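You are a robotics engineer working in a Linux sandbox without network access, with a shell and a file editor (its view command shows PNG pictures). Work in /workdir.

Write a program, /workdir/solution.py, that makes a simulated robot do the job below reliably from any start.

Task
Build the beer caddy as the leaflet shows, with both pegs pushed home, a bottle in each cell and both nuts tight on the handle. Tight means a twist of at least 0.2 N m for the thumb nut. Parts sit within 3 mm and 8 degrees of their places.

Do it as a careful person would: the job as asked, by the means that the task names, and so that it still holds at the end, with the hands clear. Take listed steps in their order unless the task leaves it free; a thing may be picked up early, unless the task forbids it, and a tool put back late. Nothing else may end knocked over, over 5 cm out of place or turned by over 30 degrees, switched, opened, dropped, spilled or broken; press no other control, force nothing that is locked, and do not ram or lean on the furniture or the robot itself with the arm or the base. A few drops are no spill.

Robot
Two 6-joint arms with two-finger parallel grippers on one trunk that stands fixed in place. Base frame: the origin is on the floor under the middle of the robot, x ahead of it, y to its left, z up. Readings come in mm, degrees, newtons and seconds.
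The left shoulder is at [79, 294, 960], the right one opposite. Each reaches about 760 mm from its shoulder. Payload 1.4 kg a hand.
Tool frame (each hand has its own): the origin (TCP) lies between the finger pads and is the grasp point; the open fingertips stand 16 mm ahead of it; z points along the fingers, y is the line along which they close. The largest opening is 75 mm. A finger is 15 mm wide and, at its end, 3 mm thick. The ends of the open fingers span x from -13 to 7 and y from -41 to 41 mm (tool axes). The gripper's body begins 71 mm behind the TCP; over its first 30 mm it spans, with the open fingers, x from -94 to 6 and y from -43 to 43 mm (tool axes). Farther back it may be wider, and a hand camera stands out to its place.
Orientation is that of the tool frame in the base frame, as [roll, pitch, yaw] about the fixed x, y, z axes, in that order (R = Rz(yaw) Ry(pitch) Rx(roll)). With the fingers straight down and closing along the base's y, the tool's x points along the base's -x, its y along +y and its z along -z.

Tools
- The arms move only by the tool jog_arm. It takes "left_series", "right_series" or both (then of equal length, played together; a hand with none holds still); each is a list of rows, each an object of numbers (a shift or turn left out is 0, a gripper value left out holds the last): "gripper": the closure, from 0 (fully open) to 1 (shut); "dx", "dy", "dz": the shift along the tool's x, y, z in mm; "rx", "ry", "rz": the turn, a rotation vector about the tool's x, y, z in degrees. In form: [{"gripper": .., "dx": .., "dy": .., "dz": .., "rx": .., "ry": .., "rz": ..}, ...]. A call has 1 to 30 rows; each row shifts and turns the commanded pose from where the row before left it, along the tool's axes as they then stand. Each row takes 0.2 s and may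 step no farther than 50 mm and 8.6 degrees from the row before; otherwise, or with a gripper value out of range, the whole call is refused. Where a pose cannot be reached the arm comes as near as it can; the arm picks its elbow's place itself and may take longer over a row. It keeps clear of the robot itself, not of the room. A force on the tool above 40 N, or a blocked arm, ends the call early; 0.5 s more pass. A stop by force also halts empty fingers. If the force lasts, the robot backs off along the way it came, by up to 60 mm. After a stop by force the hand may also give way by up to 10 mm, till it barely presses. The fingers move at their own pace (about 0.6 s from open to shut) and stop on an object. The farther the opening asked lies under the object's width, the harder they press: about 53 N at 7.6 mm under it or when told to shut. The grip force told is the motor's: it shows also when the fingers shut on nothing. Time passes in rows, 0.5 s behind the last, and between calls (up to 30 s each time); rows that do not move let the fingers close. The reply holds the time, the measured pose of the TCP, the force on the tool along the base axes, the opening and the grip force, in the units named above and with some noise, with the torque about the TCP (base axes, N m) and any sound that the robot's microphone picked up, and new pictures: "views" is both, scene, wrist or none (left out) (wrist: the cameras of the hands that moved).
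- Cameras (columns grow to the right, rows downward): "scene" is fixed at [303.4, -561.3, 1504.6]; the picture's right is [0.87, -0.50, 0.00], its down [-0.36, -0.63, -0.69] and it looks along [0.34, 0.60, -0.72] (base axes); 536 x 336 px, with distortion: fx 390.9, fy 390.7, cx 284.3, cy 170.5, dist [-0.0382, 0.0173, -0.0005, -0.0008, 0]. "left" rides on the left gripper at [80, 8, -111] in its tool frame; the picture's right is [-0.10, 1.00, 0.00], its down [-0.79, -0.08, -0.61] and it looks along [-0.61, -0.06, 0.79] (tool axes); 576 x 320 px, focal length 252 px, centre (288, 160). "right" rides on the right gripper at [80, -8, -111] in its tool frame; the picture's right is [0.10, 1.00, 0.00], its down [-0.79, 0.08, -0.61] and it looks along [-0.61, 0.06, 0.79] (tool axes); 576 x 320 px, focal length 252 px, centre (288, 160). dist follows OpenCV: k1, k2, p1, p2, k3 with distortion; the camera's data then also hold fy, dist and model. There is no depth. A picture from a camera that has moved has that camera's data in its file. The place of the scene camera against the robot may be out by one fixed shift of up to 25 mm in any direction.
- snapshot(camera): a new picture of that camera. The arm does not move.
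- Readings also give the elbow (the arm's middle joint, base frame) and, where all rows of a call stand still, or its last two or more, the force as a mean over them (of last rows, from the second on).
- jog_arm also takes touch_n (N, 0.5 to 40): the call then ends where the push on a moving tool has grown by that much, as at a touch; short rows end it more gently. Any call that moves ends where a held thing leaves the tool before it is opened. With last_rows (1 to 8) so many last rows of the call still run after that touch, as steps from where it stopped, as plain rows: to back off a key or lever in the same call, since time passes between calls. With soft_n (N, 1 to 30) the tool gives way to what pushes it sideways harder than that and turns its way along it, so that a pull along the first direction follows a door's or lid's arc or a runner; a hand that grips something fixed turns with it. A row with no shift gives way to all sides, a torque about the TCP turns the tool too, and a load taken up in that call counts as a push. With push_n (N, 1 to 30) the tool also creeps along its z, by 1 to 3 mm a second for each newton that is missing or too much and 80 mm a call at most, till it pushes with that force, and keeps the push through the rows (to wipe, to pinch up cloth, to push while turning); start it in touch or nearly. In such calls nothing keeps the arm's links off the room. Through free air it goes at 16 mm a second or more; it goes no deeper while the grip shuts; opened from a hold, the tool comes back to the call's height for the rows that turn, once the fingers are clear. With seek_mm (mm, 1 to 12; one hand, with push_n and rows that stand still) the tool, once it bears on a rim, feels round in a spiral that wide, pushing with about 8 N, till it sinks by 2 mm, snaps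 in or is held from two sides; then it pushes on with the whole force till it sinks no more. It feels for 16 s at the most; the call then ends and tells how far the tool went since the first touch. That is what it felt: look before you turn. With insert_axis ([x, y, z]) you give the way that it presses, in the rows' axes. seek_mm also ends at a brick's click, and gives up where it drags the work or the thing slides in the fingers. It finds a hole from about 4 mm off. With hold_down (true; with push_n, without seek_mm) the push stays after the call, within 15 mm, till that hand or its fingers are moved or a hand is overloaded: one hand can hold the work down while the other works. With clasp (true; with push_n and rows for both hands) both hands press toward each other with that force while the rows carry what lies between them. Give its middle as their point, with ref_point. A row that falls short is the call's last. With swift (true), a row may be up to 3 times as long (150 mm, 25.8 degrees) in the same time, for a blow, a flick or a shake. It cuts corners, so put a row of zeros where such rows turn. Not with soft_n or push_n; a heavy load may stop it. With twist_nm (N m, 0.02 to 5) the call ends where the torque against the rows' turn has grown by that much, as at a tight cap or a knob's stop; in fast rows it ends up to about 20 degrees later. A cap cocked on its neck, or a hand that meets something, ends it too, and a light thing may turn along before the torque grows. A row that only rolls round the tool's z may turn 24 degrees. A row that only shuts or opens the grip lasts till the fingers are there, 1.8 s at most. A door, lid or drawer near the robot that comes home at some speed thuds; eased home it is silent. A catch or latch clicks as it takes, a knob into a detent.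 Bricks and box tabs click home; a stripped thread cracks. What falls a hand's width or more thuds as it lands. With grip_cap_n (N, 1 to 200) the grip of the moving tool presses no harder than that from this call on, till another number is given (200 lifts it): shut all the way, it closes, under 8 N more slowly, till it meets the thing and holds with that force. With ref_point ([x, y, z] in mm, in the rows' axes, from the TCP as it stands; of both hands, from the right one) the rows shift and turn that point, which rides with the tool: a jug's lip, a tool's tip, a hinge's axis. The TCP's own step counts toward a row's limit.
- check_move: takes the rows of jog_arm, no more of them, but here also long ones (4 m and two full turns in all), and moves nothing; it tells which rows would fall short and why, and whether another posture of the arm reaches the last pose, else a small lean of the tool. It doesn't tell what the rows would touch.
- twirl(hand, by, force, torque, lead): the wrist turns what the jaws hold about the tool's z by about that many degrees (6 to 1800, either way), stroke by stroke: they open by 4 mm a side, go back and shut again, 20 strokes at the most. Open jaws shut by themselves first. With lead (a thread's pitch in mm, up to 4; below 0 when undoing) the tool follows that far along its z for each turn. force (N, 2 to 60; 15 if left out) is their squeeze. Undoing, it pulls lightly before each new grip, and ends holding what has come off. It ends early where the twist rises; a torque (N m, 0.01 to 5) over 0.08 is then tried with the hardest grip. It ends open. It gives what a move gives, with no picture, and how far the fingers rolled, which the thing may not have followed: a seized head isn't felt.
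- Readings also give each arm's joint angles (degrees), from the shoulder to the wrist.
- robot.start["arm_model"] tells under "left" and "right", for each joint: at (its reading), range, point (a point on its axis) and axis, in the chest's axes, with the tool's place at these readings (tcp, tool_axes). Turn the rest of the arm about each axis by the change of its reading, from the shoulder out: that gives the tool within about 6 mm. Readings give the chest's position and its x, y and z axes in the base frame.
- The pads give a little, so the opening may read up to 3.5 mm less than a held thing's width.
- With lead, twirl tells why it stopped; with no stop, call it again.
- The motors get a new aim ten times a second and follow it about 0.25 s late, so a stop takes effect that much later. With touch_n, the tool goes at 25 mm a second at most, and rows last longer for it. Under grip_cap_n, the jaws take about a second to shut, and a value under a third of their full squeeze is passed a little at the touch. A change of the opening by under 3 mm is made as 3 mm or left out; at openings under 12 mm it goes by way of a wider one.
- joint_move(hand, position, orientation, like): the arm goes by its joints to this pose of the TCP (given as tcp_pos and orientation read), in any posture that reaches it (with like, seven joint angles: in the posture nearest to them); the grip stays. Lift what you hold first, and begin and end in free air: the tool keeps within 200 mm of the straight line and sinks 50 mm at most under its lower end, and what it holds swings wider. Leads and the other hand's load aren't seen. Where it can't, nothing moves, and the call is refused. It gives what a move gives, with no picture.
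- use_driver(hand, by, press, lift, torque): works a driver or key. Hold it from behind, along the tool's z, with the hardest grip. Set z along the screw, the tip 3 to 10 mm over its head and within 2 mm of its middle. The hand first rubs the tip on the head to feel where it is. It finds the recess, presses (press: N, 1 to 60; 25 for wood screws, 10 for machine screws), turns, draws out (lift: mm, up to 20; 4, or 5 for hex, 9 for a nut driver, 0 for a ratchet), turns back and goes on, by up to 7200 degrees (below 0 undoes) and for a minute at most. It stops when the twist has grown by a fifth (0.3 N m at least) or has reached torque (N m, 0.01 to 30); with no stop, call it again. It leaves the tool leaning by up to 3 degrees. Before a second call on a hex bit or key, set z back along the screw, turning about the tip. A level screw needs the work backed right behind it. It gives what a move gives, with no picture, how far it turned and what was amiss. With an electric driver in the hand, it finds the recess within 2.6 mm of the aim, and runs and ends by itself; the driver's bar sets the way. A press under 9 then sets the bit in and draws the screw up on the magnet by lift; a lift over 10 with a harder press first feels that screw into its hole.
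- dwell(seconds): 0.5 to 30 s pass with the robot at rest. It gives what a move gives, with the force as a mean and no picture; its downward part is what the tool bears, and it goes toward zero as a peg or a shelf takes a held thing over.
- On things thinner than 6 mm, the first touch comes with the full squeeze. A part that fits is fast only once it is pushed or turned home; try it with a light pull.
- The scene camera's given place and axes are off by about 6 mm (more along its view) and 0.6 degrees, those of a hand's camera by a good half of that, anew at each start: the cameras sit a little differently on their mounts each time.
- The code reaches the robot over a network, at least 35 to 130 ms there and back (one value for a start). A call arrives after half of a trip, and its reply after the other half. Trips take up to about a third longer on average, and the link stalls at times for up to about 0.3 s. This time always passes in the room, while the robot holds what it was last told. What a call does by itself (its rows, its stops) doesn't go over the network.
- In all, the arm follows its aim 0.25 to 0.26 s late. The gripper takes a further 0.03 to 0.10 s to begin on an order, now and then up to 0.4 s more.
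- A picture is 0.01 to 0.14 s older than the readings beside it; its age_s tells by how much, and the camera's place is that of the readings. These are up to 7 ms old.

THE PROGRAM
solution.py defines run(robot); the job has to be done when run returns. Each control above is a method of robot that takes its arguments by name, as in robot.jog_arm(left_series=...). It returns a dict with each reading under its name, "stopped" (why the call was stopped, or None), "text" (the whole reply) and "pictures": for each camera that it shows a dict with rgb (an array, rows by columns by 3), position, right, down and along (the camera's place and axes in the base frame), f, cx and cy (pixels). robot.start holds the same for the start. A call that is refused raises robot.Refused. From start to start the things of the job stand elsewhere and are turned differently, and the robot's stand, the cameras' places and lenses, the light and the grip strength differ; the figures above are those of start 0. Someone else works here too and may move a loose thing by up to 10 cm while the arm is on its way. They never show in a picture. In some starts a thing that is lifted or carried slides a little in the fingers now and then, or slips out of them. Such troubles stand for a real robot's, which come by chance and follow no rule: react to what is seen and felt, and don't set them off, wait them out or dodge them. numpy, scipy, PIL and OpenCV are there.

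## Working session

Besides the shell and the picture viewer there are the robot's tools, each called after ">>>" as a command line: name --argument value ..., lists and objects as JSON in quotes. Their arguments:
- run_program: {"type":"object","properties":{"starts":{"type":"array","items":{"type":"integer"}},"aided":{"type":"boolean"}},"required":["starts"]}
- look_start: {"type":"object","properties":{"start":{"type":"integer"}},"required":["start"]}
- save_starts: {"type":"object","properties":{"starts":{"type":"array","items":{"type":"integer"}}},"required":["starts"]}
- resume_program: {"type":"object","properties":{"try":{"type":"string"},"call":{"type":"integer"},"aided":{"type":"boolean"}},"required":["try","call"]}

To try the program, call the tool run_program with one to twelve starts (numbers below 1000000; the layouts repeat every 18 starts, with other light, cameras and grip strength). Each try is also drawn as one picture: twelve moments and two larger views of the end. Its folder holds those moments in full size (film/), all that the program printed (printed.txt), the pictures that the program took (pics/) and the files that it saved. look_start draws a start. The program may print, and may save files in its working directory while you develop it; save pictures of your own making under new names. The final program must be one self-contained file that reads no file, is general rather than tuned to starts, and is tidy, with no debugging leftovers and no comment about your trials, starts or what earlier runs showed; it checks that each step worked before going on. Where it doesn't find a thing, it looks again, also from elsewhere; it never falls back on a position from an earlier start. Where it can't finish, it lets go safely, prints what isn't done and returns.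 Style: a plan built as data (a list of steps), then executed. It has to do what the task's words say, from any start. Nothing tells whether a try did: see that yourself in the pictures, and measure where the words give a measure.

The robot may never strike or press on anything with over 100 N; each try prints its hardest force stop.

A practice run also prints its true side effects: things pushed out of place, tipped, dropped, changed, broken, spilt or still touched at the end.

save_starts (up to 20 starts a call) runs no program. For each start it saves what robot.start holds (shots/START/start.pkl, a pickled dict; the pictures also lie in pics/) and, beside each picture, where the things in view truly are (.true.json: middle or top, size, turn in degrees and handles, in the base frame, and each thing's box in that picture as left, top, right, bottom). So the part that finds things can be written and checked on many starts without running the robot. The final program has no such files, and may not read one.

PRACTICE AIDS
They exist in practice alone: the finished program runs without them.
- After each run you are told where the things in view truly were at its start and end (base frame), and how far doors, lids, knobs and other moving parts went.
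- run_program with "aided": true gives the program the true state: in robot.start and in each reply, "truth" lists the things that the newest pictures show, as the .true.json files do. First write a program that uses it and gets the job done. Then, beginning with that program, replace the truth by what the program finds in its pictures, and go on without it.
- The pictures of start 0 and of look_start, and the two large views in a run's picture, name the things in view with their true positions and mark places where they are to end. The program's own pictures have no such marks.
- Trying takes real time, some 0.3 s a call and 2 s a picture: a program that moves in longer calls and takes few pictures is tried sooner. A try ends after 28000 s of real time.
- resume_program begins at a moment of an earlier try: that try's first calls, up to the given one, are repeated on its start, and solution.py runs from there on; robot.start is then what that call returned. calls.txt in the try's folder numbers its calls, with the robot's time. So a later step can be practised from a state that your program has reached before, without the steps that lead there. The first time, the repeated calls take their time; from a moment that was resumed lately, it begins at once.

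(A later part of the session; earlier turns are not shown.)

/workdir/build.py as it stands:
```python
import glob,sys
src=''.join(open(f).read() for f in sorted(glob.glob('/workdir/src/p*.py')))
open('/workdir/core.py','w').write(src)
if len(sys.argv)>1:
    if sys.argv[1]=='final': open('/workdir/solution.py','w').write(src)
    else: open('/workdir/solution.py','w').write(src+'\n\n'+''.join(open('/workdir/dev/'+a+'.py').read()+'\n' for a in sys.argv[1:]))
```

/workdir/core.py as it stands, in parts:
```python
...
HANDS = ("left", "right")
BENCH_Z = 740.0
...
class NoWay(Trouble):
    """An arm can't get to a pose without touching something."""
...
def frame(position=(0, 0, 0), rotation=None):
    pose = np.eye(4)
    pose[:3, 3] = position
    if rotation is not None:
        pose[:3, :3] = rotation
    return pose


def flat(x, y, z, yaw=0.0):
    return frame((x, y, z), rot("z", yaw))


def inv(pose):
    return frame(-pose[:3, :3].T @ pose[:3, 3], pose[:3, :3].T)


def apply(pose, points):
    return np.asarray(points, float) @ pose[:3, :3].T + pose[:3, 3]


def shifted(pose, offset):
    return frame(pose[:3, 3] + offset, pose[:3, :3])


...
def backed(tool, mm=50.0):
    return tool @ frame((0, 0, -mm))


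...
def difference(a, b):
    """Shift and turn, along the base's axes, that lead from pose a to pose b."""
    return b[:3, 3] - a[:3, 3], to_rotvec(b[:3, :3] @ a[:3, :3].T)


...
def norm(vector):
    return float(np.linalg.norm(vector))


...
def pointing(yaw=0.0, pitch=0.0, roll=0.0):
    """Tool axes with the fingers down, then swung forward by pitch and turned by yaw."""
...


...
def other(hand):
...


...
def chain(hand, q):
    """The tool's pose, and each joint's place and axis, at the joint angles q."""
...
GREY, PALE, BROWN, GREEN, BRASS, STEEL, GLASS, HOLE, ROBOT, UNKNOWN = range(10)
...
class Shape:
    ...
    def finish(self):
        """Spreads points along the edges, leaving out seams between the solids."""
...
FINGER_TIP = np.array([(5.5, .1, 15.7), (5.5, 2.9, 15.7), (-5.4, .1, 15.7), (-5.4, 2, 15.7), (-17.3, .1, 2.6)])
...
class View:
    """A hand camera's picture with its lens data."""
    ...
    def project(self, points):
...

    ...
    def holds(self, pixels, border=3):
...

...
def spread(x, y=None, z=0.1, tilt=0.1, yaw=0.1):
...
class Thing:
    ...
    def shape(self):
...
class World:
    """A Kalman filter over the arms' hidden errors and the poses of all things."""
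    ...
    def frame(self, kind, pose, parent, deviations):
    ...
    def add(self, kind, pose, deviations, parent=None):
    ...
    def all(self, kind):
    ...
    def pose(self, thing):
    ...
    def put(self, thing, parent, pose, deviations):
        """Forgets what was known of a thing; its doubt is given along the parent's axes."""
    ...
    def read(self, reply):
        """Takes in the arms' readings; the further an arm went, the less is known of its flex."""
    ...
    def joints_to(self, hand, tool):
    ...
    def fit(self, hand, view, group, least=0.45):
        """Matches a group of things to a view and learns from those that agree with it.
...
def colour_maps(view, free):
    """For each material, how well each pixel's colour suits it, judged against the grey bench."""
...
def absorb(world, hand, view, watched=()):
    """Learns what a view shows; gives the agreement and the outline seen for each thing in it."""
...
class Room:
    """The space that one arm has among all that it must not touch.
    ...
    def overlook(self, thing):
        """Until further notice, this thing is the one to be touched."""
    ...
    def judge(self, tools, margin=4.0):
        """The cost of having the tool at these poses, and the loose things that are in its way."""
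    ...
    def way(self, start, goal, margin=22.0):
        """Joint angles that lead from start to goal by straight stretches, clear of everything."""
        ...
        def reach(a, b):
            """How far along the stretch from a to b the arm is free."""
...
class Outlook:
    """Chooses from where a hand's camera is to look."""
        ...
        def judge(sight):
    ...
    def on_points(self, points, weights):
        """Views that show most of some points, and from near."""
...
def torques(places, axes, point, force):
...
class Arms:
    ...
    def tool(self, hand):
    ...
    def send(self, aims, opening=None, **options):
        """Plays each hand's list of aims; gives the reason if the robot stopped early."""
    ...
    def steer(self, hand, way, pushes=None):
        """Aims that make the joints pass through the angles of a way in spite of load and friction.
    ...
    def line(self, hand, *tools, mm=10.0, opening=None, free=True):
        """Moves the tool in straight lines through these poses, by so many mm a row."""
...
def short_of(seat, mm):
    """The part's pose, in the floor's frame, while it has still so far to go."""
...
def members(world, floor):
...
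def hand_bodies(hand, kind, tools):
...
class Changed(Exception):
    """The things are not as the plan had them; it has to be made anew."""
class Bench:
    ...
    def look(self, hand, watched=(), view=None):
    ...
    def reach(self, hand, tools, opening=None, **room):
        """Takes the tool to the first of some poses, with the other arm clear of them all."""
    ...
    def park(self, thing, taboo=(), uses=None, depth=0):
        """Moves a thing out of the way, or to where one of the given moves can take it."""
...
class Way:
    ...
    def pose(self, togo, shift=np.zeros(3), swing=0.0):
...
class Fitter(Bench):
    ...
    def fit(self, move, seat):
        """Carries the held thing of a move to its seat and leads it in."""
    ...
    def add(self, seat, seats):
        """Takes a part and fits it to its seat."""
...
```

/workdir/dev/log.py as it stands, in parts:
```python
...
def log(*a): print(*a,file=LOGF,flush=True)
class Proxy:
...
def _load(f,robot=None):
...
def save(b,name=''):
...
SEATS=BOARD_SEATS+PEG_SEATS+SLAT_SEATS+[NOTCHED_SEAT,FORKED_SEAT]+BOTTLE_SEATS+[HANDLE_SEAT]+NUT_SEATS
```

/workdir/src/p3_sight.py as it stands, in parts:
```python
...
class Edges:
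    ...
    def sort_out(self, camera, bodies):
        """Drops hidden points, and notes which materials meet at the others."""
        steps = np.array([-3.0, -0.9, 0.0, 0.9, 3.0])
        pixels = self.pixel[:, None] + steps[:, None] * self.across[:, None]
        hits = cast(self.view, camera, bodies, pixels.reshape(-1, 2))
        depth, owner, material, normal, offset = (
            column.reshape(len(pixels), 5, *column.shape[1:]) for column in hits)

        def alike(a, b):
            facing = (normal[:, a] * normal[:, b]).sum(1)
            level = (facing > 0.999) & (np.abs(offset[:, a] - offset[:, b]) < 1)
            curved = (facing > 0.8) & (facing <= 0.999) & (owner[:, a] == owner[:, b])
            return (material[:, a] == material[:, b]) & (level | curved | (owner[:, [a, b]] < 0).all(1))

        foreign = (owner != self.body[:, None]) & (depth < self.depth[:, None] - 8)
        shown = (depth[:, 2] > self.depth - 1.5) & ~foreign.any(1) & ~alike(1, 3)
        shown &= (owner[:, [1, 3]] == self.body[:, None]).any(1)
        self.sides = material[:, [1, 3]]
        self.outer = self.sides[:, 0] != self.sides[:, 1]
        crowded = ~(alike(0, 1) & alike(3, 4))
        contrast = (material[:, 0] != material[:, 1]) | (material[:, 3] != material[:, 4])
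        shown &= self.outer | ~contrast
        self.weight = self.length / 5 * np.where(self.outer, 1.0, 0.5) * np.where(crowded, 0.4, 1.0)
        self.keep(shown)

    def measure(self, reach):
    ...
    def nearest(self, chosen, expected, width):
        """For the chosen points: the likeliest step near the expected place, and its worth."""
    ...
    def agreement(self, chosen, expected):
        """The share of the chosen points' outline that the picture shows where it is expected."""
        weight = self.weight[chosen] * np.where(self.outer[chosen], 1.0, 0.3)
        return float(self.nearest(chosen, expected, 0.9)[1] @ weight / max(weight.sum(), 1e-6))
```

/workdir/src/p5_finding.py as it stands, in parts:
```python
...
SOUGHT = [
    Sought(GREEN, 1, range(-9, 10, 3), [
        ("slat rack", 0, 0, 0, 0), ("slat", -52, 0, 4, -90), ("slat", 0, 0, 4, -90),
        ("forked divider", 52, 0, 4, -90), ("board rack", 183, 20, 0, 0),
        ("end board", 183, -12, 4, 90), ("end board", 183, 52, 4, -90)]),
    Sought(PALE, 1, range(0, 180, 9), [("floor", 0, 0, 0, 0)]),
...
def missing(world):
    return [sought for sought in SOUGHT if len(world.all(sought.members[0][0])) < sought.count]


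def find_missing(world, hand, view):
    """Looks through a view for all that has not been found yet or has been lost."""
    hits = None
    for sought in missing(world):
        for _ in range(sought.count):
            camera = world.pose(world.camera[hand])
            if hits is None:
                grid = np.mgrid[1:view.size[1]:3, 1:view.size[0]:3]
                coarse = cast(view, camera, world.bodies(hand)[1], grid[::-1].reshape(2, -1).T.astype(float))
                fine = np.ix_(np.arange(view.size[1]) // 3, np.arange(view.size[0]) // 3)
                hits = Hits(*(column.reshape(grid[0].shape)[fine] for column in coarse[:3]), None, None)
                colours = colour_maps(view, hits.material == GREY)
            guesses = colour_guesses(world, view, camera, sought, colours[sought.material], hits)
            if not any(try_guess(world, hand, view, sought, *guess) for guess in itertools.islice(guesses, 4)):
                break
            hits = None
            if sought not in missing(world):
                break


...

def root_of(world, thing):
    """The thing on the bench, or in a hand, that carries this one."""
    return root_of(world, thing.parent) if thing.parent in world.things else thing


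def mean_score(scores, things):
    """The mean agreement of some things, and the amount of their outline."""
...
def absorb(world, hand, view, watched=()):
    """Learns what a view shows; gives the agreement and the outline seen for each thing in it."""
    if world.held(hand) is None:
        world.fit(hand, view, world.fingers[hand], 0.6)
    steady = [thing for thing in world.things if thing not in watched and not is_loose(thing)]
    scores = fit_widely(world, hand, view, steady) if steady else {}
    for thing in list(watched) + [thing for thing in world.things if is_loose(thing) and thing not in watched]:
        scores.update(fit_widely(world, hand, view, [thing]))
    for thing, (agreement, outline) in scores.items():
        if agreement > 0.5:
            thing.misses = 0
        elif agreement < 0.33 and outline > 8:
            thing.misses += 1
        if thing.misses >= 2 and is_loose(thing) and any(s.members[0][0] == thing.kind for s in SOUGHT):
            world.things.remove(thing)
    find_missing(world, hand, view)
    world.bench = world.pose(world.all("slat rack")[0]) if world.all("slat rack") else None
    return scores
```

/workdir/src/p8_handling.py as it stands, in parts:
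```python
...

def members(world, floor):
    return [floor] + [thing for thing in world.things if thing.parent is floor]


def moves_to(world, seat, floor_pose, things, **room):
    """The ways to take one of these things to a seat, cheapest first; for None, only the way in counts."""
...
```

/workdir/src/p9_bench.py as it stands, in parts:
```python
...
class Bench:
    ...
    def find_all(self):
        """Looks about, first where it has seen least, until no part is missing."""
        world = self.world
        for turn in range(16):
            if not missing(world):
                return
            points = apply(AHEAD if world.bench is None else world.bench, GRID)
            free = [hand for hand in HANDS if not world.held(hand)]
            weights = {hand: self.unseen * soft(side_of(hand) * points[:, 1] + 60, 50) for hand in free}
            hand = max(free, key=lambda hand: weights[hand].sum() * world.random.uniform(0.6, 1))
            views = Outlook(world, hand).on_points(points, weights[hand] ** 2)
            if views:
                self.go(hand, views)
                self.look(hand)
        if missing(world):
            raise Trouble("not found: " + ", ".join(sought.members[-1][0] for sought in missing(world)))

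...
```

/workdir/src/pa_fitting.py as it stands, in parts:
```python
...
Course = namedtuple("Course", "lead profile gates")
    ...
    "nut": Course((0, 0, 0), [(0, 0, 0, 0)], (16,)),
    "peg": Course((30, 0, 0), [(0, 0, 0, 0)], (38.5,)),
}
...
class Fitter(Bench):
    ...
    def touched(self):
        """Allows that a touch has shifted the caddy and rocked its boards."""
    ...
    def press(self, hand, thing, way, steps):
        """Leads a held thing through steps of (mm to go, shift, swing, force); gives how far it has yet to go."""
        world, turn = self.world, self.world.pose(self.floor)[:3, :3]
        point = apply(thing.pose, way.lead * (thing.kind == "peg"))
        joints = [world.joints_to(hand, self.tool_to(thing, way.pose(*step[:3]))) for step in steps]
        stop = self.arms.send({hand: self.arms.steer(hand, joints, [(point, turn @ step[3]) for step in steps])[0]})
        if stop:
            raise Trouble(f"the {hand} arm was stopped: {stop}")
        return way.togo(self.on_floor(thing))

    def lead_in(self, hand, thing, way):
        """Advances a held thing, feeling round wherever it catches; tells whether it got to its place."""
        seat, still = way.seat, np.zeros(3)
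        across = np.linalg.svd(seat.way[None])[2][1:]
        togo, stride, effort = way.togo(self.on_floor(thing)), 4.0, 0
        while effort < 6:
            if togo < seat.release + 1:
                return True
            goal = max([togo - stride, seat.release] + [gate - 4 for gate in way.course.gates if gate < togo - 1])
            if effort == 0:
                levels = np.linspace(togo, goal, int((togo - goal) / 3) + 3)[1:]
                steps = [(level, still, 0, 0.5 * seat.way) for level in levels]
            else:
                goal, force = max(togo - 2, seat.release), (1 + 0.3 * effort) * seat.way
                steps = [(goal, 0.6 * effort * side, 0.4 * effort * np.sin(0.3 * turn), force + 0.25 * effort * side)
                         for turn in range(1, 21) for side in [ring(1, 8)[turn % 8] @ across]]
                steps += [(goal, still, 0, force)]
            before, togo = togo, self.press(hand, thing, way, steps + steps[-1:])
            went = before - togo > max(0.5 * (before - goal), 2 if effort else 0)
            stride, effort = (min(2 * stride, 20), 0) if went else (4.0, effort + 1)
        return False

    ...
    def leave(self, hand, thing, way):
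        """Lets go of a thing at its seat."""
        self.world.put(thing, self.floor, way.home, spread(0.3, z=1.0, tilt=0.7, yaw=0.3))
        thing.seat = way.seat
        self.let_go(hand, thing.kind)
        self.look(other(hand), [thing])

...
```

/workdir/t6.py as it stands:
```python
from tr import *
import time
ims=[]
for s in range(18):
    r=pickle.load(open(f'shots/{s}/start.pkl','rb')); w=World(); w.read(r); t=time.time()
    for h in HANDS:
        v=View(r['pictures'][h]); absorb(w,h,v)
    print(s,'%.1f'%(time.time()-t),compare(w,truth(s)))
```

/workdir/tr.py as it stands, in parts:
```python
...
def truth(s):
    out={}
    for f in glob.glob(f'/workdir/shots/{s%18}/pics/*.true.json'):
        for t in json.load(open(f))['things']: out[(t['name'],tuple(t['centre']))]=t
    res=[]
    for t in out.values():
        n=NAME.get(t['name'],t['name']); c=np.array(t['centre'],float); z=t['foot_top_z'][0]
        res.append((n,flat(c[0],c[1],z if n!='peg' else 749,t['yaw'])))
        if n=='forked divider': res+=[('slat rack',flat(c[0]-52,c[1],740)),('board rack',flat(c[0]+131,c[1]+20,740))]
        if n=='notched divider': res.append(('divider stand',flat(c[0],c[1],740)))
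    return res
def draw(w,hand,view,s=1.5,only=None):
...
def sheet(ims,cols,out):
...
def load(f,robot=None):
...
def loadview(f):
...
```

View /workdir/runs/011_start0/film.png

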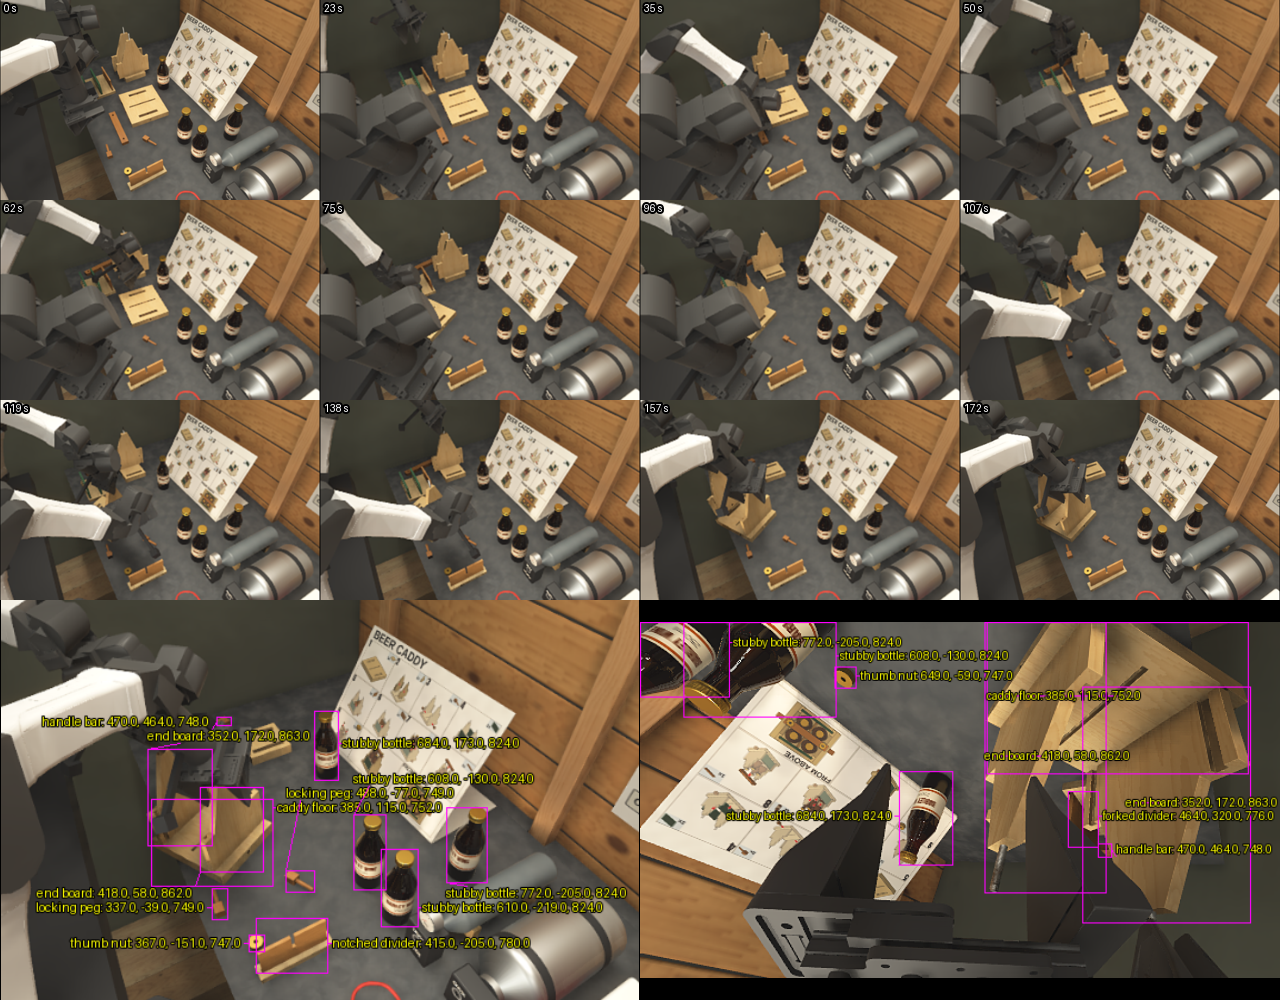

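```bash
cd /workdir && grep -E "^(nut|bottle|peg|floor)" runs/011_start2/log.txt; python - <<'E'
from tr import *
ims=[cv2.resize(cv2.imread(f'runs/011_start2/o{n:04d}.jpg'),(576,320),interpolation=cv2.INTER_AREA) for n in (5,12,17,19,22,24,28,30,32)]
sheet(ims,3,'v/a.png')
E
```

```text
floor [525.9   9.4 740. ] 3.5 0.0
bottle [ 541.  -173.6  740. ] 1.0 0.0
bottle [ 641.7 -203.1  740. ] 0.9 0.0
peg [ 466.9 -230.2  749. ] -104.8 0.0
peg [ 396.6 -207.3  749. ] 118.1 0.0
nut [ 531.5 -239.7  740. ] 1.0 0.0
bottle [ 542.5 -336.   740. ] 0.3 0.0
bottle [ 627.3 -343.7  740. ] -0.5 0.0
```

View /workdir/v/a.png

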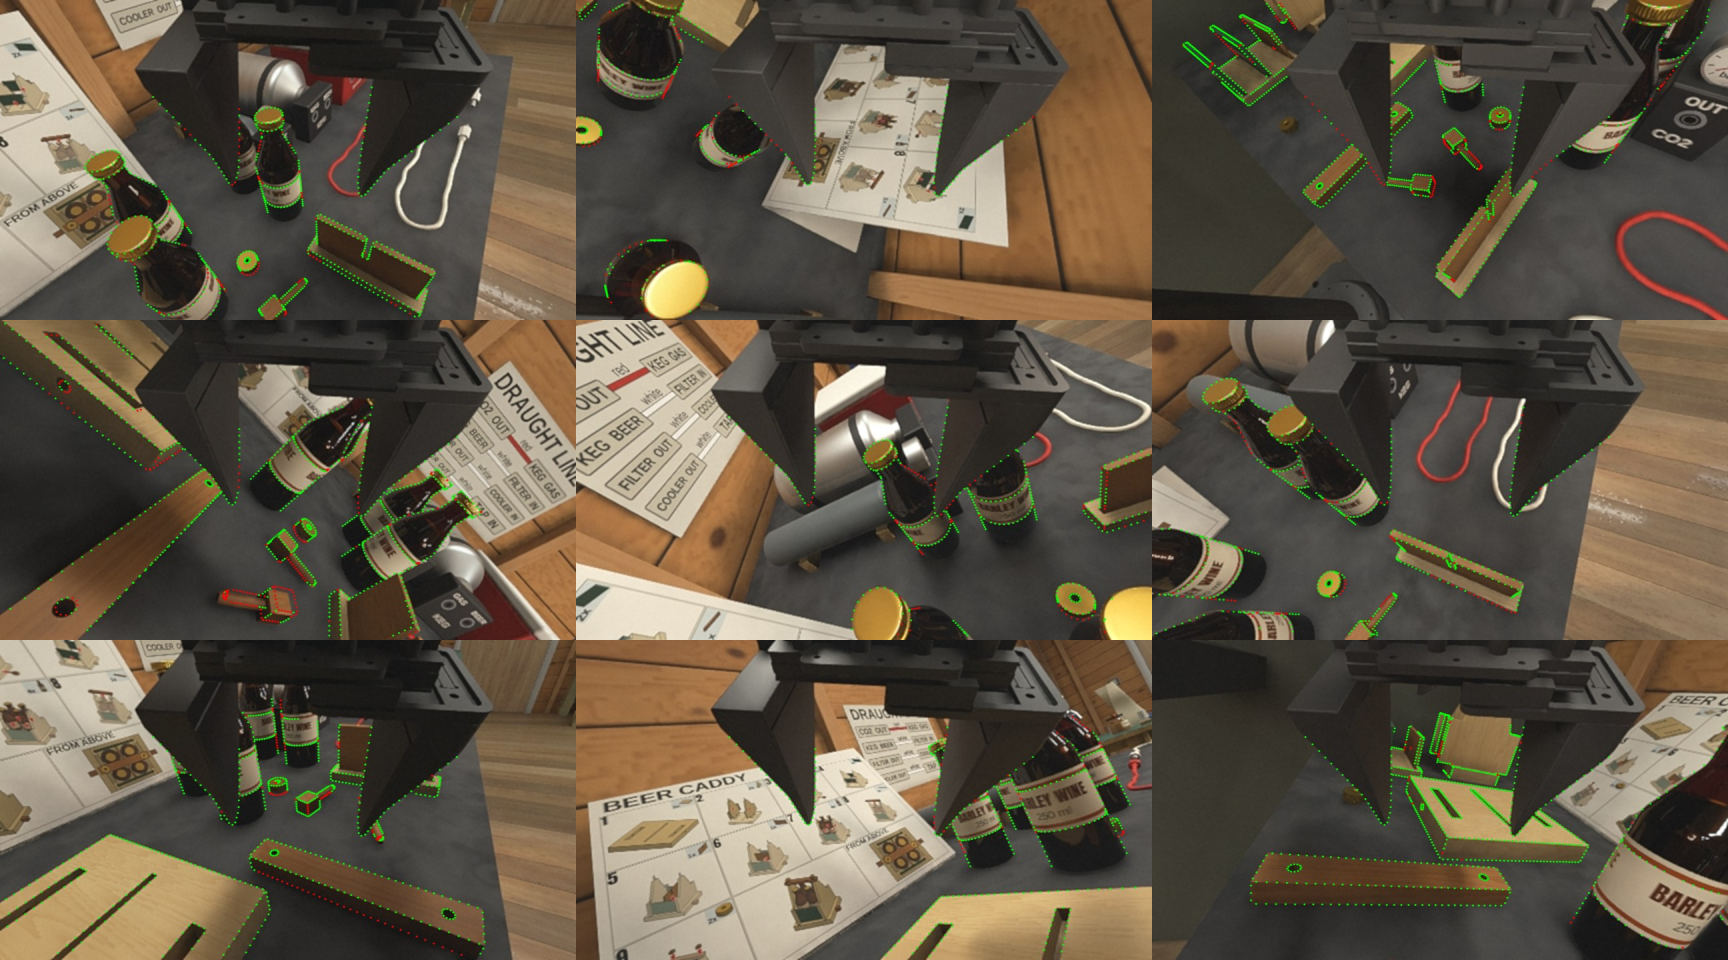

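```bash
cd /workdir && cat > k6.py <<'E'
from tr import *
import core
ims=[]
for n in (0,3,7,9,15,17,26,32,35):
    w,h,v,_=loadview(f'runs/011_start2/w{n:04d}.pkl')
    cam=w.pose(w.camera[h]); p=apply(inv(cam),[360,20,750]); px=v.project(p)
    if not v.holds(px): continue
    _try=core.try_guess
    def tg(world,hand,view,s,pose,cs):
        _f=world.fit; out=[]
        def f(*a): r=_f(*a); out.append(list(r.values())); return r
        world.fit=f; r=_try(world,hand,view,s,pose,cs); del world.fit
        if s.members[0][0]=='nut': print('   guess',pose[:2,3].round(),round(cs,2),out,r)
        return r
    core.try_guess=tg; absorb(w,h,v); core.try_guess=_try
    free=np.ones(v.rgb.shape[:2],bool); c=colour_maps(v,free)[BRASS]
    x,y=px.astype(int); x0,y0=max(x-30,0),max(y-30,0); print(n,h,px,p[2])
    a=np.zeros((60,120,3),np.uint8); r=v.rgb[y0:y0+60,x0:x0+60,::-1]; a[:r.shape[0],:r.shape[1]]=r; a[:r.shape[0],60:60+r.shape[1]]=(c[y0:y0+60,x0:x0+60,None]*255)
    ims.append(cv2.resize(a,None,fx=4,fy=4,interpolation=cv2.INTER_NEAREST))
sheet(ims,3,'v/a.png')
E
OMP_NUM_THREADS=1 python k6.py
```

```text
   guess [361.  17.] 0.99 [[(0.4356697922887428, 18.759330144183508)]] False
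   guess [ 528. -247.] 0.81 [[(0.6040222426944034, 13.103429234904477)]] True
   guess [361.  19.] 0.99 [[(0.436032850566692, 18.75851345843484)]] False
0 left [156.04  69.16] 324.05893225155796
   guess [357.  29.] 0.73 [[(0.5019851465789806, 8.53396591786133)]] False
3 left [323.34 246.6 ] 349.3164209367567
   guess [356.  27.] 0.87 [[(0.42552546157782434, 13.861927145227511)]] False
17 right [433.15 194.77] 390.4346653771969
   guess [356.  29.] 0.59 [[(0.41346445146297195, 10.709939303380395)]] False
32 right [371.2  162.97] 289.122211764602
```

View /workdir/v/a.png

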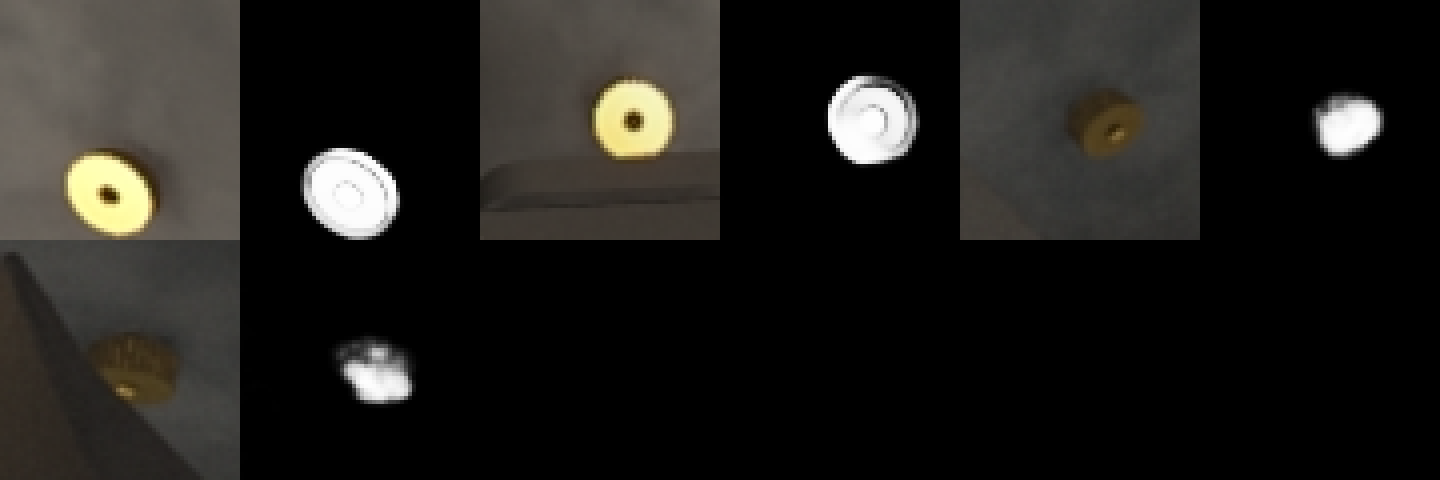

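```bash
cd /workdir && python - <<'E'
p='src/p3_sight.py'; s=open(p).read()
s=s.replace('''np.where(crowded, 0.4, 1.0)
''','''np.where(crowded, 0.4, 1.0)
        self.weight *= np.where(self.point[:, 2] < BENCH_Z + 2.5, 0.3, 1.0)  # edges on the bench lie in shadow
''')
open(p,'w').write(s)
p='src/p9_bench.py'; s=open(p).read()
s=s.replace('''            views = Outlook(world, hand).on_points(points, weights[hand] ** 2)
''','''            views = Outlook(world, hand).on_points(points, weights[hand] ** 2)
            self.unseen **= 0.75
''')
open(p,'w').write(s)
E
python build.py; OMP_NUM_THREADS=1 python k6.py; OMP_NUM_THREADS=1 python t6.py
```

```text
   guess [356.  18.] 0.98 [[(0.48637578303580026, 15.609895996686895)]] False
   guess [ 525. -249.] 0.81 [[(0.7138777822378688, 10.213677918258226)]] True
   guess [359.  20.] 0.98 [[(0.4787147854648452, 15.608878688777512)]] False
0 left [156.04  69.16] 324.05893225155796
   guess [358.  28.] 0.76 [[(0.580957464681565, 7.279072049896479)]] True
3 left [323.34 246.6 ] 349.3164209367567
   guess [356.  27.] 0.82 [[(0.4576933309475762, 11.04054958556908)]] False
17 right [433.15 194.77] 390.4346653771969
   guess [355.  29.] 0.59 [[(0.4484145075949655, 7.5166647057588145)]] False
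32 right [371.2  162.97] 289.122211764602
0 2.3 ['worst 1.2', 'MISSING bottle']
1 2.5 ['worst 2.8', 'MISSING divider stand bottle']
2 2.3 ['worst 2.0', 'MISSING bottle nut']
3 2.4 ['worst 1.2', 'MISSING bottle']
4 2.2 ['worst 1.4', 'MISSING bottle bottle']
5 2.2 ['worst 1.6', 'MISSING bottle nut']
6 2.5 ['worst 1.1', 'MISSING bottle bottle bottle']
7 2.2 ['worst 1.6', 'MISSING ']
8 2.0 ['worst 1.2', 'MISSING bottle']
9 2.5 ['worst 2.9', 'MISSING floor peg divider stand bottle']
10 2.4 ['worst 2.1', 'MISSING bottle nut']
11 2.6 ['worst 1.5', 'MISSING bottle']
12 1.9 ['worst 1.2', 'MISSING bottle']
13 2.9 ['FALSE divider stand [326.  72. 740.] d=379', 'FALSE notched divider [325.  72. 744.] d=379', 'worst 1.9', 'MISSING divider stand bottle']
14 2.0 ['worst 1.3', 'MISSING bottle bottle bottle nut']
15 2.4 ['worst 1.5', 'MISSING bottle bottle']
16 1.9 ['worst 1.6', 'MISSING ']
17 2.1 ['worst 3.4', 'MISSING bottle']
```

```bash
cd /workdir && cat > k7.py <<'E'
from tr import *
ims=[]
r=pickle.load(open(f'shots/13/start.pkl','rb')); w=World(); w.read(r)
for h in HANDS:
    v=View(r['pictures'][h]); print({t.kind:np.round(s,2) for t,s in absorb(w,h,v).items()}); ims.append(draw(w,h,v,1))
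w,h,v,_=loadview(f'runs/011_start2/w0000.pkl'); absorb(w,h,v)
t=w.add('nut',flat(358,19,740),spread(4,z=.1)); print(w.fit(h,v,[t],0.1))
im=draw(w,h,v,8)[::-1,::-1]; ims.append(np.ascontiguousarray(im[85*8-160:85*8+160,153*8-288:153*8+288]))
sheet(ims,3,'v/a.png')
import lay
E
OMP_NUM_THREADS=1 python - <<'E'
exec(open('k7.py').read().replace('import lay',''))
for s in range(18):
    tr=dict(truth(s)); print(s,(tr['divider stand'][:2,3]-tr['slat rack'][:2,3]),end='; ')
E
```

```text
{}
{'slat rack': array([ 0.78, 21.27]), 'slat': array([ 0.76, 38.29]), 'forked divider': array([ 0.83, 36.57]), 'board rack': array([ 0.73, 10.25]), 'end board': array([ 0.89, 69.57]), 'divider stand': array([ 0.33, 29.66]), 'notched divider': array([ 0.01, 58.92]), 'bottle': array([ 0.83, 33.87]), 'peg': array([ 0.72, 13.79]), 'nut': array([ 0.84, 11.47])}
{<core.Thing object at 0x7f0c4936e2d0>: (0.48818273091146613, 15.609928479452826)}
0 [   3. -525.]; 1 [   3. -525.]; 2 [   3. -525.]; 3 [   3. -525.]; 4 [   3. -525.]; 5 [   3. -525.]; 6 [   3. -525.]; 7 [   3. -525.]; 8 [   3. -525.]; 9 [   3. -525.]; 10 [   3. -525.]; 11 [   3. -525.]; 12 [   3. -525.]; 13 [   3. -525.]; 14 [   3. -525.]; 15 [   3. -525.]; 16 [   3. -525.]; 17 [   3. -525.]; 
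```

View /workdir/v/a.png

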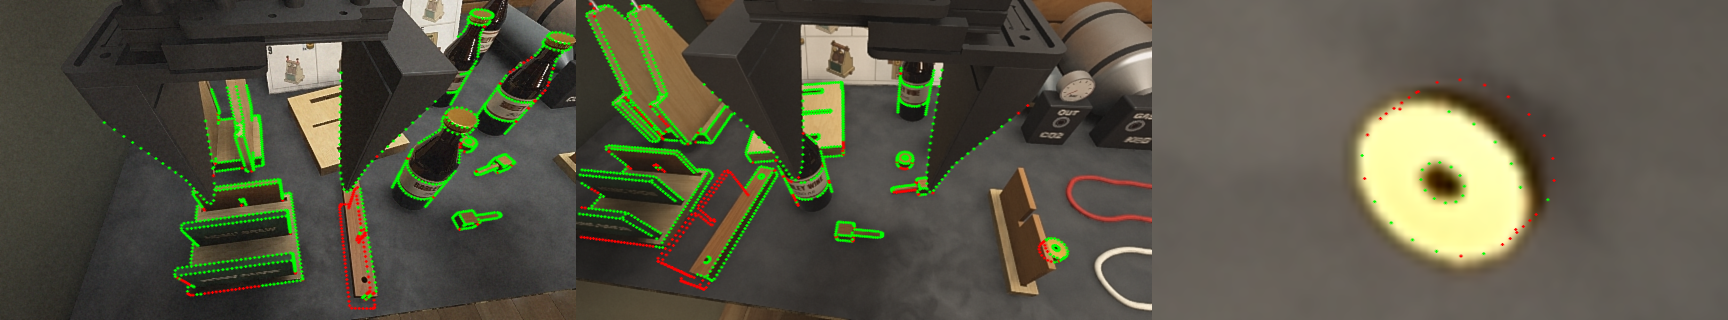

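```bash
cd /workdir && python - <<'E'
p='src/p3_sight.py'; s=open(p).read()
s=s.replace('''        return float(self.nearest(chosen, expected, 0.9)[1] @ weight / max(weight.sum(), 1e-6))''','''        width = np.where((self.sides[chosen] == BRASS).any(1, keepdims=True), 1.5, 0.9)  # brass glares
        return float(self.nearest(chosen, expected, width)[1] @ weight / max(weight.sum(), 1e-6))''')
open(p,'w').write(s)
p='src/p5_finding.py'; s=open(p).read()
s=s.replace("len(world.all(sought.members[0][0])) < sought.count","len(world.all(sought.members[-1][0])) < sought.count")
a=s.index("    for thing, (agreement, outline) in scores.items():\n        if agreement > 0.5:"); b=s.index("    find_missing(world, hand, view)\n    world.bench")
s=s[:a]+'''    for root in [thing for thing in world.things if thing.parent is None]:
        family = members(world, root)
        agreement, outline = mean_score(scores, family)
        if agreement > 0.5:
            root.misses = 0
        elif agreement < 0.33 and outline > 6:
            root.misses += 2 if agreement < 0.15 and outline > 40 else 1
        as_found = any([kind for kind, *_ in sought.members] == [thing.kind for thing in family] for sought in SOUGHT)
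        if root.misses >= 2 and as_found:
            world.things = [thing for thing in world.things if thing not in family]
'''+s[b:]
s=s.replace('''def root_of(''','''def members(world, root):
    return [root] + [thing for thing in world.things if thing.parent is root]


def root_of(''')
open(p,'w').write(s)
p='src/p8_handling.py'; s=open(p).read()
s=s.replace('''def members(world, floor):
    return [floor] + [thing for thing in world.things if thing.parent is floor]


''','')
open(p,'w').write(s)
E
python build.py; OMP_NUM_THREADS=1 python k6.py | head -3; OMP_NUM_THREADS=1 python t6.py | grep -E "FALSE|EXTRA|^13"
cat > dev/e3.py <<'E'
def run(robot):
    t=time.time(); b,n=_load(STATE,None); b.arms.robot=Proxy(robot,n); b.world.read(robot.start); b.arms.reply=robot.start
    try:
        for i in TODO:
            b.add(SEATS[i],SEATS[i:]); save(b,'seat %d'%i)
    except Exception as e: log(traceback.format_exc()); print('FAILED',e)
    finish(b); print('real %.0f cpu %.0f sim %.0f'%(time.time()-t,time.process_time(),b.arms.robot.t))
E
cat > res.sh <<'E'
#!/bin/bash
# res.sh state.pkl "[todo]" [peek] [driver]
printf 'STATE="/workdir/%s"\nTODO=%s\nPEEK=%s\n' "$1" "$2" "${3:-False}" > dev/cfg.py; python build.py log cfg ${4:-e3}
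E
chmod +x res.sh; tail -3 runs/011_start0/calls.txt
```

```text
   guess [356.  18.] 0.98 [[(0.5171604956217423, 15.609895996686895)]] True
   guess [ 527. -249.] 0.8 [[(0.7875973380868266, 10.214519093362009)]] True
0 left [156.04  69.16] 324.05893225155796
13 2.9 ['worst 1.7', 'MISSING bottle']
84 169.1 s jog_arm
85 171.3 s jog_arm
86 171.4 s snapshot
```

```bash
cd /workdir && python - <<'E'
p='src/pa_fitting.py'; s=open(p).read()
s=s.replace('"peg": Course((30, 0, 0)','"peg": Course((0, 0, 0)')
s=s.replace('''        point = apply(thing.pose, way.lead * (thing.kind == "peg"))
''','''        point = thing.pose[:3, 3]
''')
s=s.replace('''        self.world.put(thing, self.floor, way.home, spread(0.3, z=1.0, tilt=0.7, yaw=0.3))
''','''        pose = way.pose(way.seat.release * (thing.kind == "peg"))
        self.world.put(thing, self.floor, pose, spread(0.3, z=0.5, tilt=0.7, yaw=0.3) + 1.5 * np.abs([*way.seat.way, 0, 0, 0]))
''')
s=s.replace('''            if togo < seat.release + 1:''','''            if togo < seat.release + 1.5:''')
open(p,'w').write(s)
E
cat > src/pb_finishing.py <<'E'


# ---------------------------------------------------------------- pressing parts home and tightening the nuts

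SHUT_TIP = np.vstack([FINGER_TIP[:4], FINGER_TIP[:4] * [1, -1, 1]])


def touching(point, way, turn):
    """The tool's pose that has the foremost spot of the shut fingertips at a point, and that spot."""
    ahead = SHUT_TIP @ turn.T @ way
    spot = SHUT_TIP[ahead > ahead.max() - 0.8].mean(0)
    return frame(point - turn @ spot, turn), spot


class Builder(Fitter):
    """Adds the steps that need force."""

    def best_touch(self, hand, thing, start, end, way):
        """The tool's axes with which shut fingers best push a thing from one point to another."""
        world, room, found = self.world, Room(self.world, hand, 0, alone=True), []
        room.overlook(thing)
        for _ in range(1500):
            turn = pointing(*world.random.uniform([-100, 0, -60], [100, 60, 60]))
            tools = [touching(point, way, turn)[0] for point in (start - 12 * way, end)]
            joints = [world.joints_to(hand, tool) for tool in tools]
            if turn[:, 2] @ way > 0.2 and min(map(joint_room, joints)) > 6:
                _, places, axes = chain(hand, joints[1])
                cost, blockers = room.judge([backed(tools[0], 30)] + tools)
                found.append((cost + 8 * norm(torques(places, axes, end, way)[3:]), turn, blockers))
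        cost, turn, blockers = min(found, key=lambda entry: entry[0], default=(np.inf, None, []))
        if cost == np.inf:
            raise NoWay(f"the {hand} hand can't get behind the {thing.kind}")
        if blockers:
            tools = [touching(point, way, turn)[0] for point in (start - 12 * way, end)]
            self.park(blockers[0], hand_bodies(hand, "slat", [backed(tools[0], 30)] + tools))
            raise Changed(f"a {blockers[0].kind} was in the way")
        return turn

    def squeeze_pegs(self):
        """Both hands push on the pegs' heads, against each other."""
        world, arms = self.world, self.arms
        pegs = dict(zip(HANDS, sorted(world.all("peg"), key=lambda peg: -world.pose(peg)[1, 3])))
        ways, turns = {}, {}

        def head(hand, mm=0.0):
            return apply(world.pose(pegs[hand]), (mm - 30, 0, 0))

        for hand, peg in pegs.items():
            ways[hand] = world.pose(self.floor)[:3, :3] @ peg.seat.way
            home = apply(world.pose(self.floor) @ peg.seat.pose, (-30, 0, 0))
            turns[hand] = self.best_touch(hand, peg, head(hand), home, ways[hand])
        for hand in HANDS:
            near = touching(head(hand, -12), ways[hand], turns[hand])[0]
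            self.reach(hand, [backed(near, 30), near], 0)
            self.look(hand)
            for mm in (12, 4):
                arms.line(hand, touching(head(hand, -mm), ways[hand], turns[hand])[0], mm=5)
                self.look(hand)
        middle, force, gap = apply(world.pose(self.floor), (0, 0, 14)), 1.0, np.inf
        spots = {hand: touching(middle, ways[hand], turns[hand])[1] for hand in HANDS}
        while force < 31:
            before, gap = gap, sum((middle - apply(arms.tool(hand), spots[hand])) @ ways[hand] for hand in HANDS)
            force += 3.0 * (before - gap < 2)
            aims = {}
            for hand in HANDS:
                goal = touching(middle - (gap / 2 - 3) * ways[hand], ways[hand], turns[hand])[0]
                joints = [world.joints_to(hand, goal)] * 3
                aims[hand] = arms.steer(hand, joints, [(spots[hand], force * ways[hand])] * 3)[0]
                log('   peg',hand,round(gap,1),force,*difference(goal,arms.tool(hand)),arms.force(hand),arms.reply[hand+'_ft_torque'])
            if arms.send(aims):
                break
        for hand in HANDS:
            log('   peg',hand,*difference(goal,arms.tool(hand)),arms.force(hand))
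        arms.send({hand: list(np.linspace(arms.aim[hand], world.joints[hand], 8)) for hand in HANDS})
        self.touched()
        for hand, peg in pegs.items():
            arms.line(hand, backed(shifted(arms.tool(hand), -8 * ways[hand]), 30), mm=6, free=False)
            world.put(peg, self.floor, short_of(peg.seat, 2), spread(4, 0.3, z=0.3, tilt=0.7, yaw=0.5))
            self.look(hand, [peg])
            log('   peg at',peg.pose[:3,3])
E
sed -i 's/^            b.add(SEATS\[i\],SEATS\[i:\]); save(b,.seat %d.%i)$/            (b.add(SEATS[i],SEATS[i:]) if isinstance(i,int) else getattr(b,i)()); save(b,"seat %s"%i)/; s/b.arms.reply=robot.start$/b.arms.reply=robot.start; b.__class__=Builder/' dev/e3.py; cat dev/e3.py; ./res.sh runs/011_start0/s0086.pkl "[2,3]"
```

```text
def run(robot):
    t=time.time(); b,n=_load(STATE,None); b.arms.robot=Proxy(robot,n); b.world.read(robot.start); b.arms.reply=robot.start; b.__class__=Builder
    try:
        for i in TODO:
            (b.add(SEATS[i],SEATS[i:]) if isinstance(i,int) else getattr(b,i)()); save(b,"seat %s"%i)
    except Exception as e: log(traceback.format_exc()); print('FAILED',e)
    finish(b); print('real %.0f cpu %.0f sim %.0f'%(time.time()-t,time.process_time(),b.arms.robot.t))
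```

>>> resume_program --try "011_start0" --call 86

```text
start 0: the program ran to its end; ended at 288 s after 60 calls; force stops 0; side effects: cd peg0 is still touched; picture: runs/012_start0/film.png
truly, at the start (base frame, mm): caddy floor middle [545.0, 105.0, 752.0], turned -95.0 degrees; end board middle [595.0, 372.0, 862.0], turned -90.0 degrees; locking peg middle [488.0, -77.0, 749.0], turned -64.0 degrees; side slat middle [360.0, 320.0, 780.0], turned -90.0 degrees; end board middle [595.0, 308.0, 862.0], turned 90.0 degrees; locking peg middle [337.0, -39.0, 749.0], turned -96.0 degrees; side slat middle [412.0, 320.0, 780.0], turned -90.0 degrees; notched divider middle [415.0, -205.0, 780.0], turned 0.0 degrees; forked divider middle [464.0, 320.0, 776.0], turned -90.0 degrees; handle bar middle [408.0, 45.0, 748.0], turned -93.0 degrees; stubby bottle middle [608.0, -130.0, 824.0], turned -159.0 degrees; stubby bottle middle [684.0, 173.0, 824.0], turned 79.0 degrees; stubby bottle middle [772.0, -205.0, 824.0], turned -4.0 degrees; stubby bottle middle [610.0, -219.0, 824.0], turned -113.0 degrees; thumb nut middle [649.0, -59.0, 747.0], turned 141.0 degrees; thumb nut middle [367.0, -151.0, 747.0], turned -162.0 degrees
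truly, at the end (base frame, mm): caddy floor middle [385.0, 114.0, 752.0], turned -60.0 degrees; end board middle [352.0, 172.0, 863.0], turned -60.0 degrees; locking peg middle [595.0, 206.0, 782.0], turned 60.0 degrees; side slat middle [360.0, 320.0, 780.0], turned -90.0 degrees; end board middle [418.0, 57.0, 862.0], turned 120.0 degrees; locking peg middle [446.0, 4.0, 749.0], turned -57.0 degrees; side slat middle [412.0, 320.0, 780.0], turned -90.0 degrees; notched divider middle [415.0, -205.0, 780.0], turned 0.0 degrees; forked divider middle [464.0, 320.0, 776.0], turned -90.0 degrees; handle bar middle [470.0, 464.0, 748.0], turned 13.0 degrees; stubby bottle middle [608.0, -130.0, 824.0], turned -159.0 degrees; stubby bottle middle [684.0, 173.0, 824.0], turned 79.0 degrees; stubby bottle middle [772.0, -205.0, 824.0], turned -4.0 degrees; stubby bottle middle [610.0, -219.0, 824.0], turned -113.0 degrees; thumb nut middle [649.0, -59.0, 747.0], turned 141.0 degrees; thumb nut middle [367.0, -151.0, 747.0], turned -162.0 degrees
FAILED the left arm has no free way
real 154 cpu 13 sim 287
```

```bash
cd /workdir && sed -n '1,/== state .* end/p' runs/012_start0/log.txt | grep -vE "^\s+(\^|~|File|self\.|return|raise|corners)" | cut -c1-170
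```

```text
[86 171s] grasp ('left', 'peg', array([501., -86., 749.]), np.float64(3.2))
[86 171s] rest right
      move 87 right rows 16 err [ 1.7 -0.5 -0.4] [-0.2 -0.2 -0.1] F [1.3 0.7 1.2] w 75.0
   look 88 right 0.2s bottle:0.59/16 | missing
      move 90 left rows 33 err [-1.8  0.5 -2.7] [0.1 0.2 0.2] F [-1.5  0.9  0.5] w 35.5
   look 91 left 0.1s peg:0.75/43 | missing
      move 92 left rows 4 err [ 2.2 -2.4  2.1] [-0.3 -0.2  0.3] F [-0.2  0.1  0.3] w 35.5
   look 93 left 0.1s peg:0.70/50 | missing
      move 94 left rows 6 err [ 2.3 -3.7  5.1] [-0.7 -0.9 -0.2] F [-0.7 -0.7  0.7] w 35.5
      move 96 left rows 6 err [-1.5  0.5 -9.5] [ 0.6  0.5 -0.2] F [ 0.5 -1.7  0.9] w 20.8
   look 97 left 0.2s peg:0.72/55 | missing
[97 192s] set_down (array([610., 200., 749.]), -51)
      move 99 left rows 45 err [-2.7  0.1 10.9] [-0.1 -0.7  0. ] F [-2.9  1.  -0.5] w 20.8
   look 100 left 0.1s peg:0.77/51 | missing
      move 101 left rows 6 err [ 2.3 -2.7  1.7] [-0.5 -0.  -0. ] F [0.  0.7 0.8] w 20.8
      move 102 left rows 4 err [ 2.8 -0.1  1.9] [-0.4 -0.4  0.1] F [-0.2 -0.7  1.3] w 20.8
      move 104 left rows 6 err [ 2.4 -1.3  0.6] [-0.4 -0.5 -0.1] F [ 1.9 -0.9 -1.3] w 35.8
   look 105 left 0.1s peg:0.63/45 | missing
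[105 211s] grasp ('right', 'peg', array([351., -46., 749.]), np.float64(2.2))
      move 106 right rows 15 err [-1.4 -1.2  0. ] [-0.4  0.3 -0.2] F [-1.  -1.   0.7] w 35.0
   look 107 right 0.1s peg:0.75/47 | missing
      move 108 right rows 4 err [1.2 0.6 2. ] [ 0.3 -0.2  0.1] F [-0.4  0.1  0.6] w 35.0
   look 109 right 0.1s peg:0.70/52 | missing
      move 110 right rows 6 err [-0.2 -2.   0.1] [-0.2  0.4 -0.3] F [-0.5 -0.5  0.5] w 35.0
      move 112 right rows 6 err [-1.2 -1.1 -1.5] [0.  0.1 0.1] F [-0.2  0.6 -0.9] w 20.8
   look 113 right 0.1s peg:0.55/56 | missing
[113 222s] fit ('right', 'peg')
[113 222s] rest left
      move 114 left rows 21 err [ 3.1  1.1 -0.1] [ 0.4 -0.7  0.1] F [ 1.  -0.5  0.4] w 35.8
   look 115 left 0.3s board :0.60/33 floor:0.47/33 peg:0.52/10 bottle:0.48/14 | missing
      move 117 right rows 35 err [-0.2 -0.5 -0.3] [-0.2  0.1 -0.1] F [0.2 0.3 1.1] w 20.8
   look 118 right 0.1s peg:0.68/55 | missing
   before watch togo 59.9 off [0.  1.9 0.5] turn [ 1.   0.1 -0.3] sd [0.22 0.22 0.33 0.38 0.65 0.23]
      move 119 left rows 17 err [ 0.9 -0.3  0.2] [-0.1 -0.1  0.1] F [-1.4 -0.1 -0.8] w 35.8
   look 120 left 0.2s peg:0.56/11 | missing
   after watch togo 59.4 off [0.  2.9 0.2] turn [ 1.   0.4 -0.5] sd [0.15 0.16 0.2  0.37 0.63 0.21]
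      move 121 right rows 4 err [-0.7 -0.   1. ] [0.1 0.2 0.2] F [ 0.6  0.3 -0.8] w 20.8
   look 122 left 0.1s peg:0.57/9 | missing
      move 123 right rows 2 err [2.8 2.9 1. ] [ 0.3 -0.6 -0.1] F [-0.8 -0.9 -0.1] w 20.8
   look 124 left 0.1s peg:0.53/9 | missing
      move 125 right rows 2 err [-1.9 -0.8  1.3] [-0.2  0.4  0.3] F [ 1.6  1.3 -0.4] w 20.8
      move 126 right rows 1 err [-0.4 -1.5 -2. ] [-0.4 -0.  -0.2] F [-2.1 -1.9  0.1] w 20.8
      move 127 right rows 1 err [-1.  -2.8  0.7] [-0.   0.4  0.3] F [ 1.9  0.7 -1.5] w 20.8
   lead_in [1 1 1] togo 42.4 off [0.  2.4 0.7] turn [ 0.4 -0.1  0.4] sd [0.42 0.48 0.47 0.37 0.6  0.22]
      press 128 rows 4 goal 38.4 f 0.5 -> togo 37.0 off [ 0.  -0.2 -0.1] turn [ 0.3 -0.2 -0. ] F [-1.8 -0.7  0.1]
      press 129 rows 5 goal 29.0 f 0.5 -> togo 34.4 off [ 0.  -0.1  0.3] turn [ 0.2  0.2 -0.3] F [-1.  -1.7  1.3]
      press 130 rows 22 goal 32.4 f 1.3 -> togo 24.0 off [0.  0.  0.4] turn [ 0.2 -1.3  0.5] F [ 2.   0.4 -0.1]
      press 131 rows 3 goal 22.0 f 0.5 -> togo 22.5 off [0.  0.4 0.7] turn [ 0.1 -0.1 -0.2] F [ 1.  -0.3  1.3]
[131 260s] leave ('right', 'peg')
      move 133 right rows 6 err [  0.4  -1.2 -33.9] [-0.1  0.  -0.1] F [ 0.5 -0.7 -0.6] w 35.8
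   look 134 left 0.1s  | missing
== state 134 t=262.6 seat 2
[134 263s] grasp ('left', 'peg', array([611., 197., 749.]), np.float64(1.9))
[134 263s] rest right
      move 135 right rows 29 err [  2.3   1.  -29.4] [ 0.1 -0.3 -0.3] F [ 0.9 -0.6  0.4] w 35.8
   look 136 right 0.1s peg:0.22/10 | missing
      move 137 left rows 29 err [0.9 1.2 0.2] [-0.1  0.1 -0.4] F [-3.1  0.3 -0.7] w 35.8
   look 138 left 0.1s peg:0.74/43 | missing
      move 139 left rows 4 err [ 0.   0.6 -1.5] [0.3 0.4 0.1] F [-1.9  0.5  0.7] w 35.8
   look 140 left 0.1s peg:0.73/50 | missing
      move 141 left rows 5 err [-0.5  0.8  0.2] [ 0.5 -0.   0.2] F [-1.8 -0.5 -0.1] w 35.8
      move 143 left rows 6 err [ 0.5 -0.3 -1.7] [ 0.1 -0.   0. ] F [ 0.4 -0.2 -1. ] w 20.8
   look 144 left 0.1s forked:0.31/7 peg:0.71/56 | missing
[144 284s] fit ('left', 'peg')
[144 284s] rest right
      move 145 right rows 2 err [  0.8  -0.1 -30.1] [ 0.2 -0.   0.1] F [ 0.6  0.3 -1.1] w 35.8
   look 146 right 0.1s peg:0.15/10 | missing
Traceback (most recent call last):
<run_path>.NoWay: the left arm has no free way

During handling of the above exception, another exception occurred:

Traceback (most recent call last):
<run_path>.NoWay: the left arm has no free way

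== state 146 t=287.4 end
```

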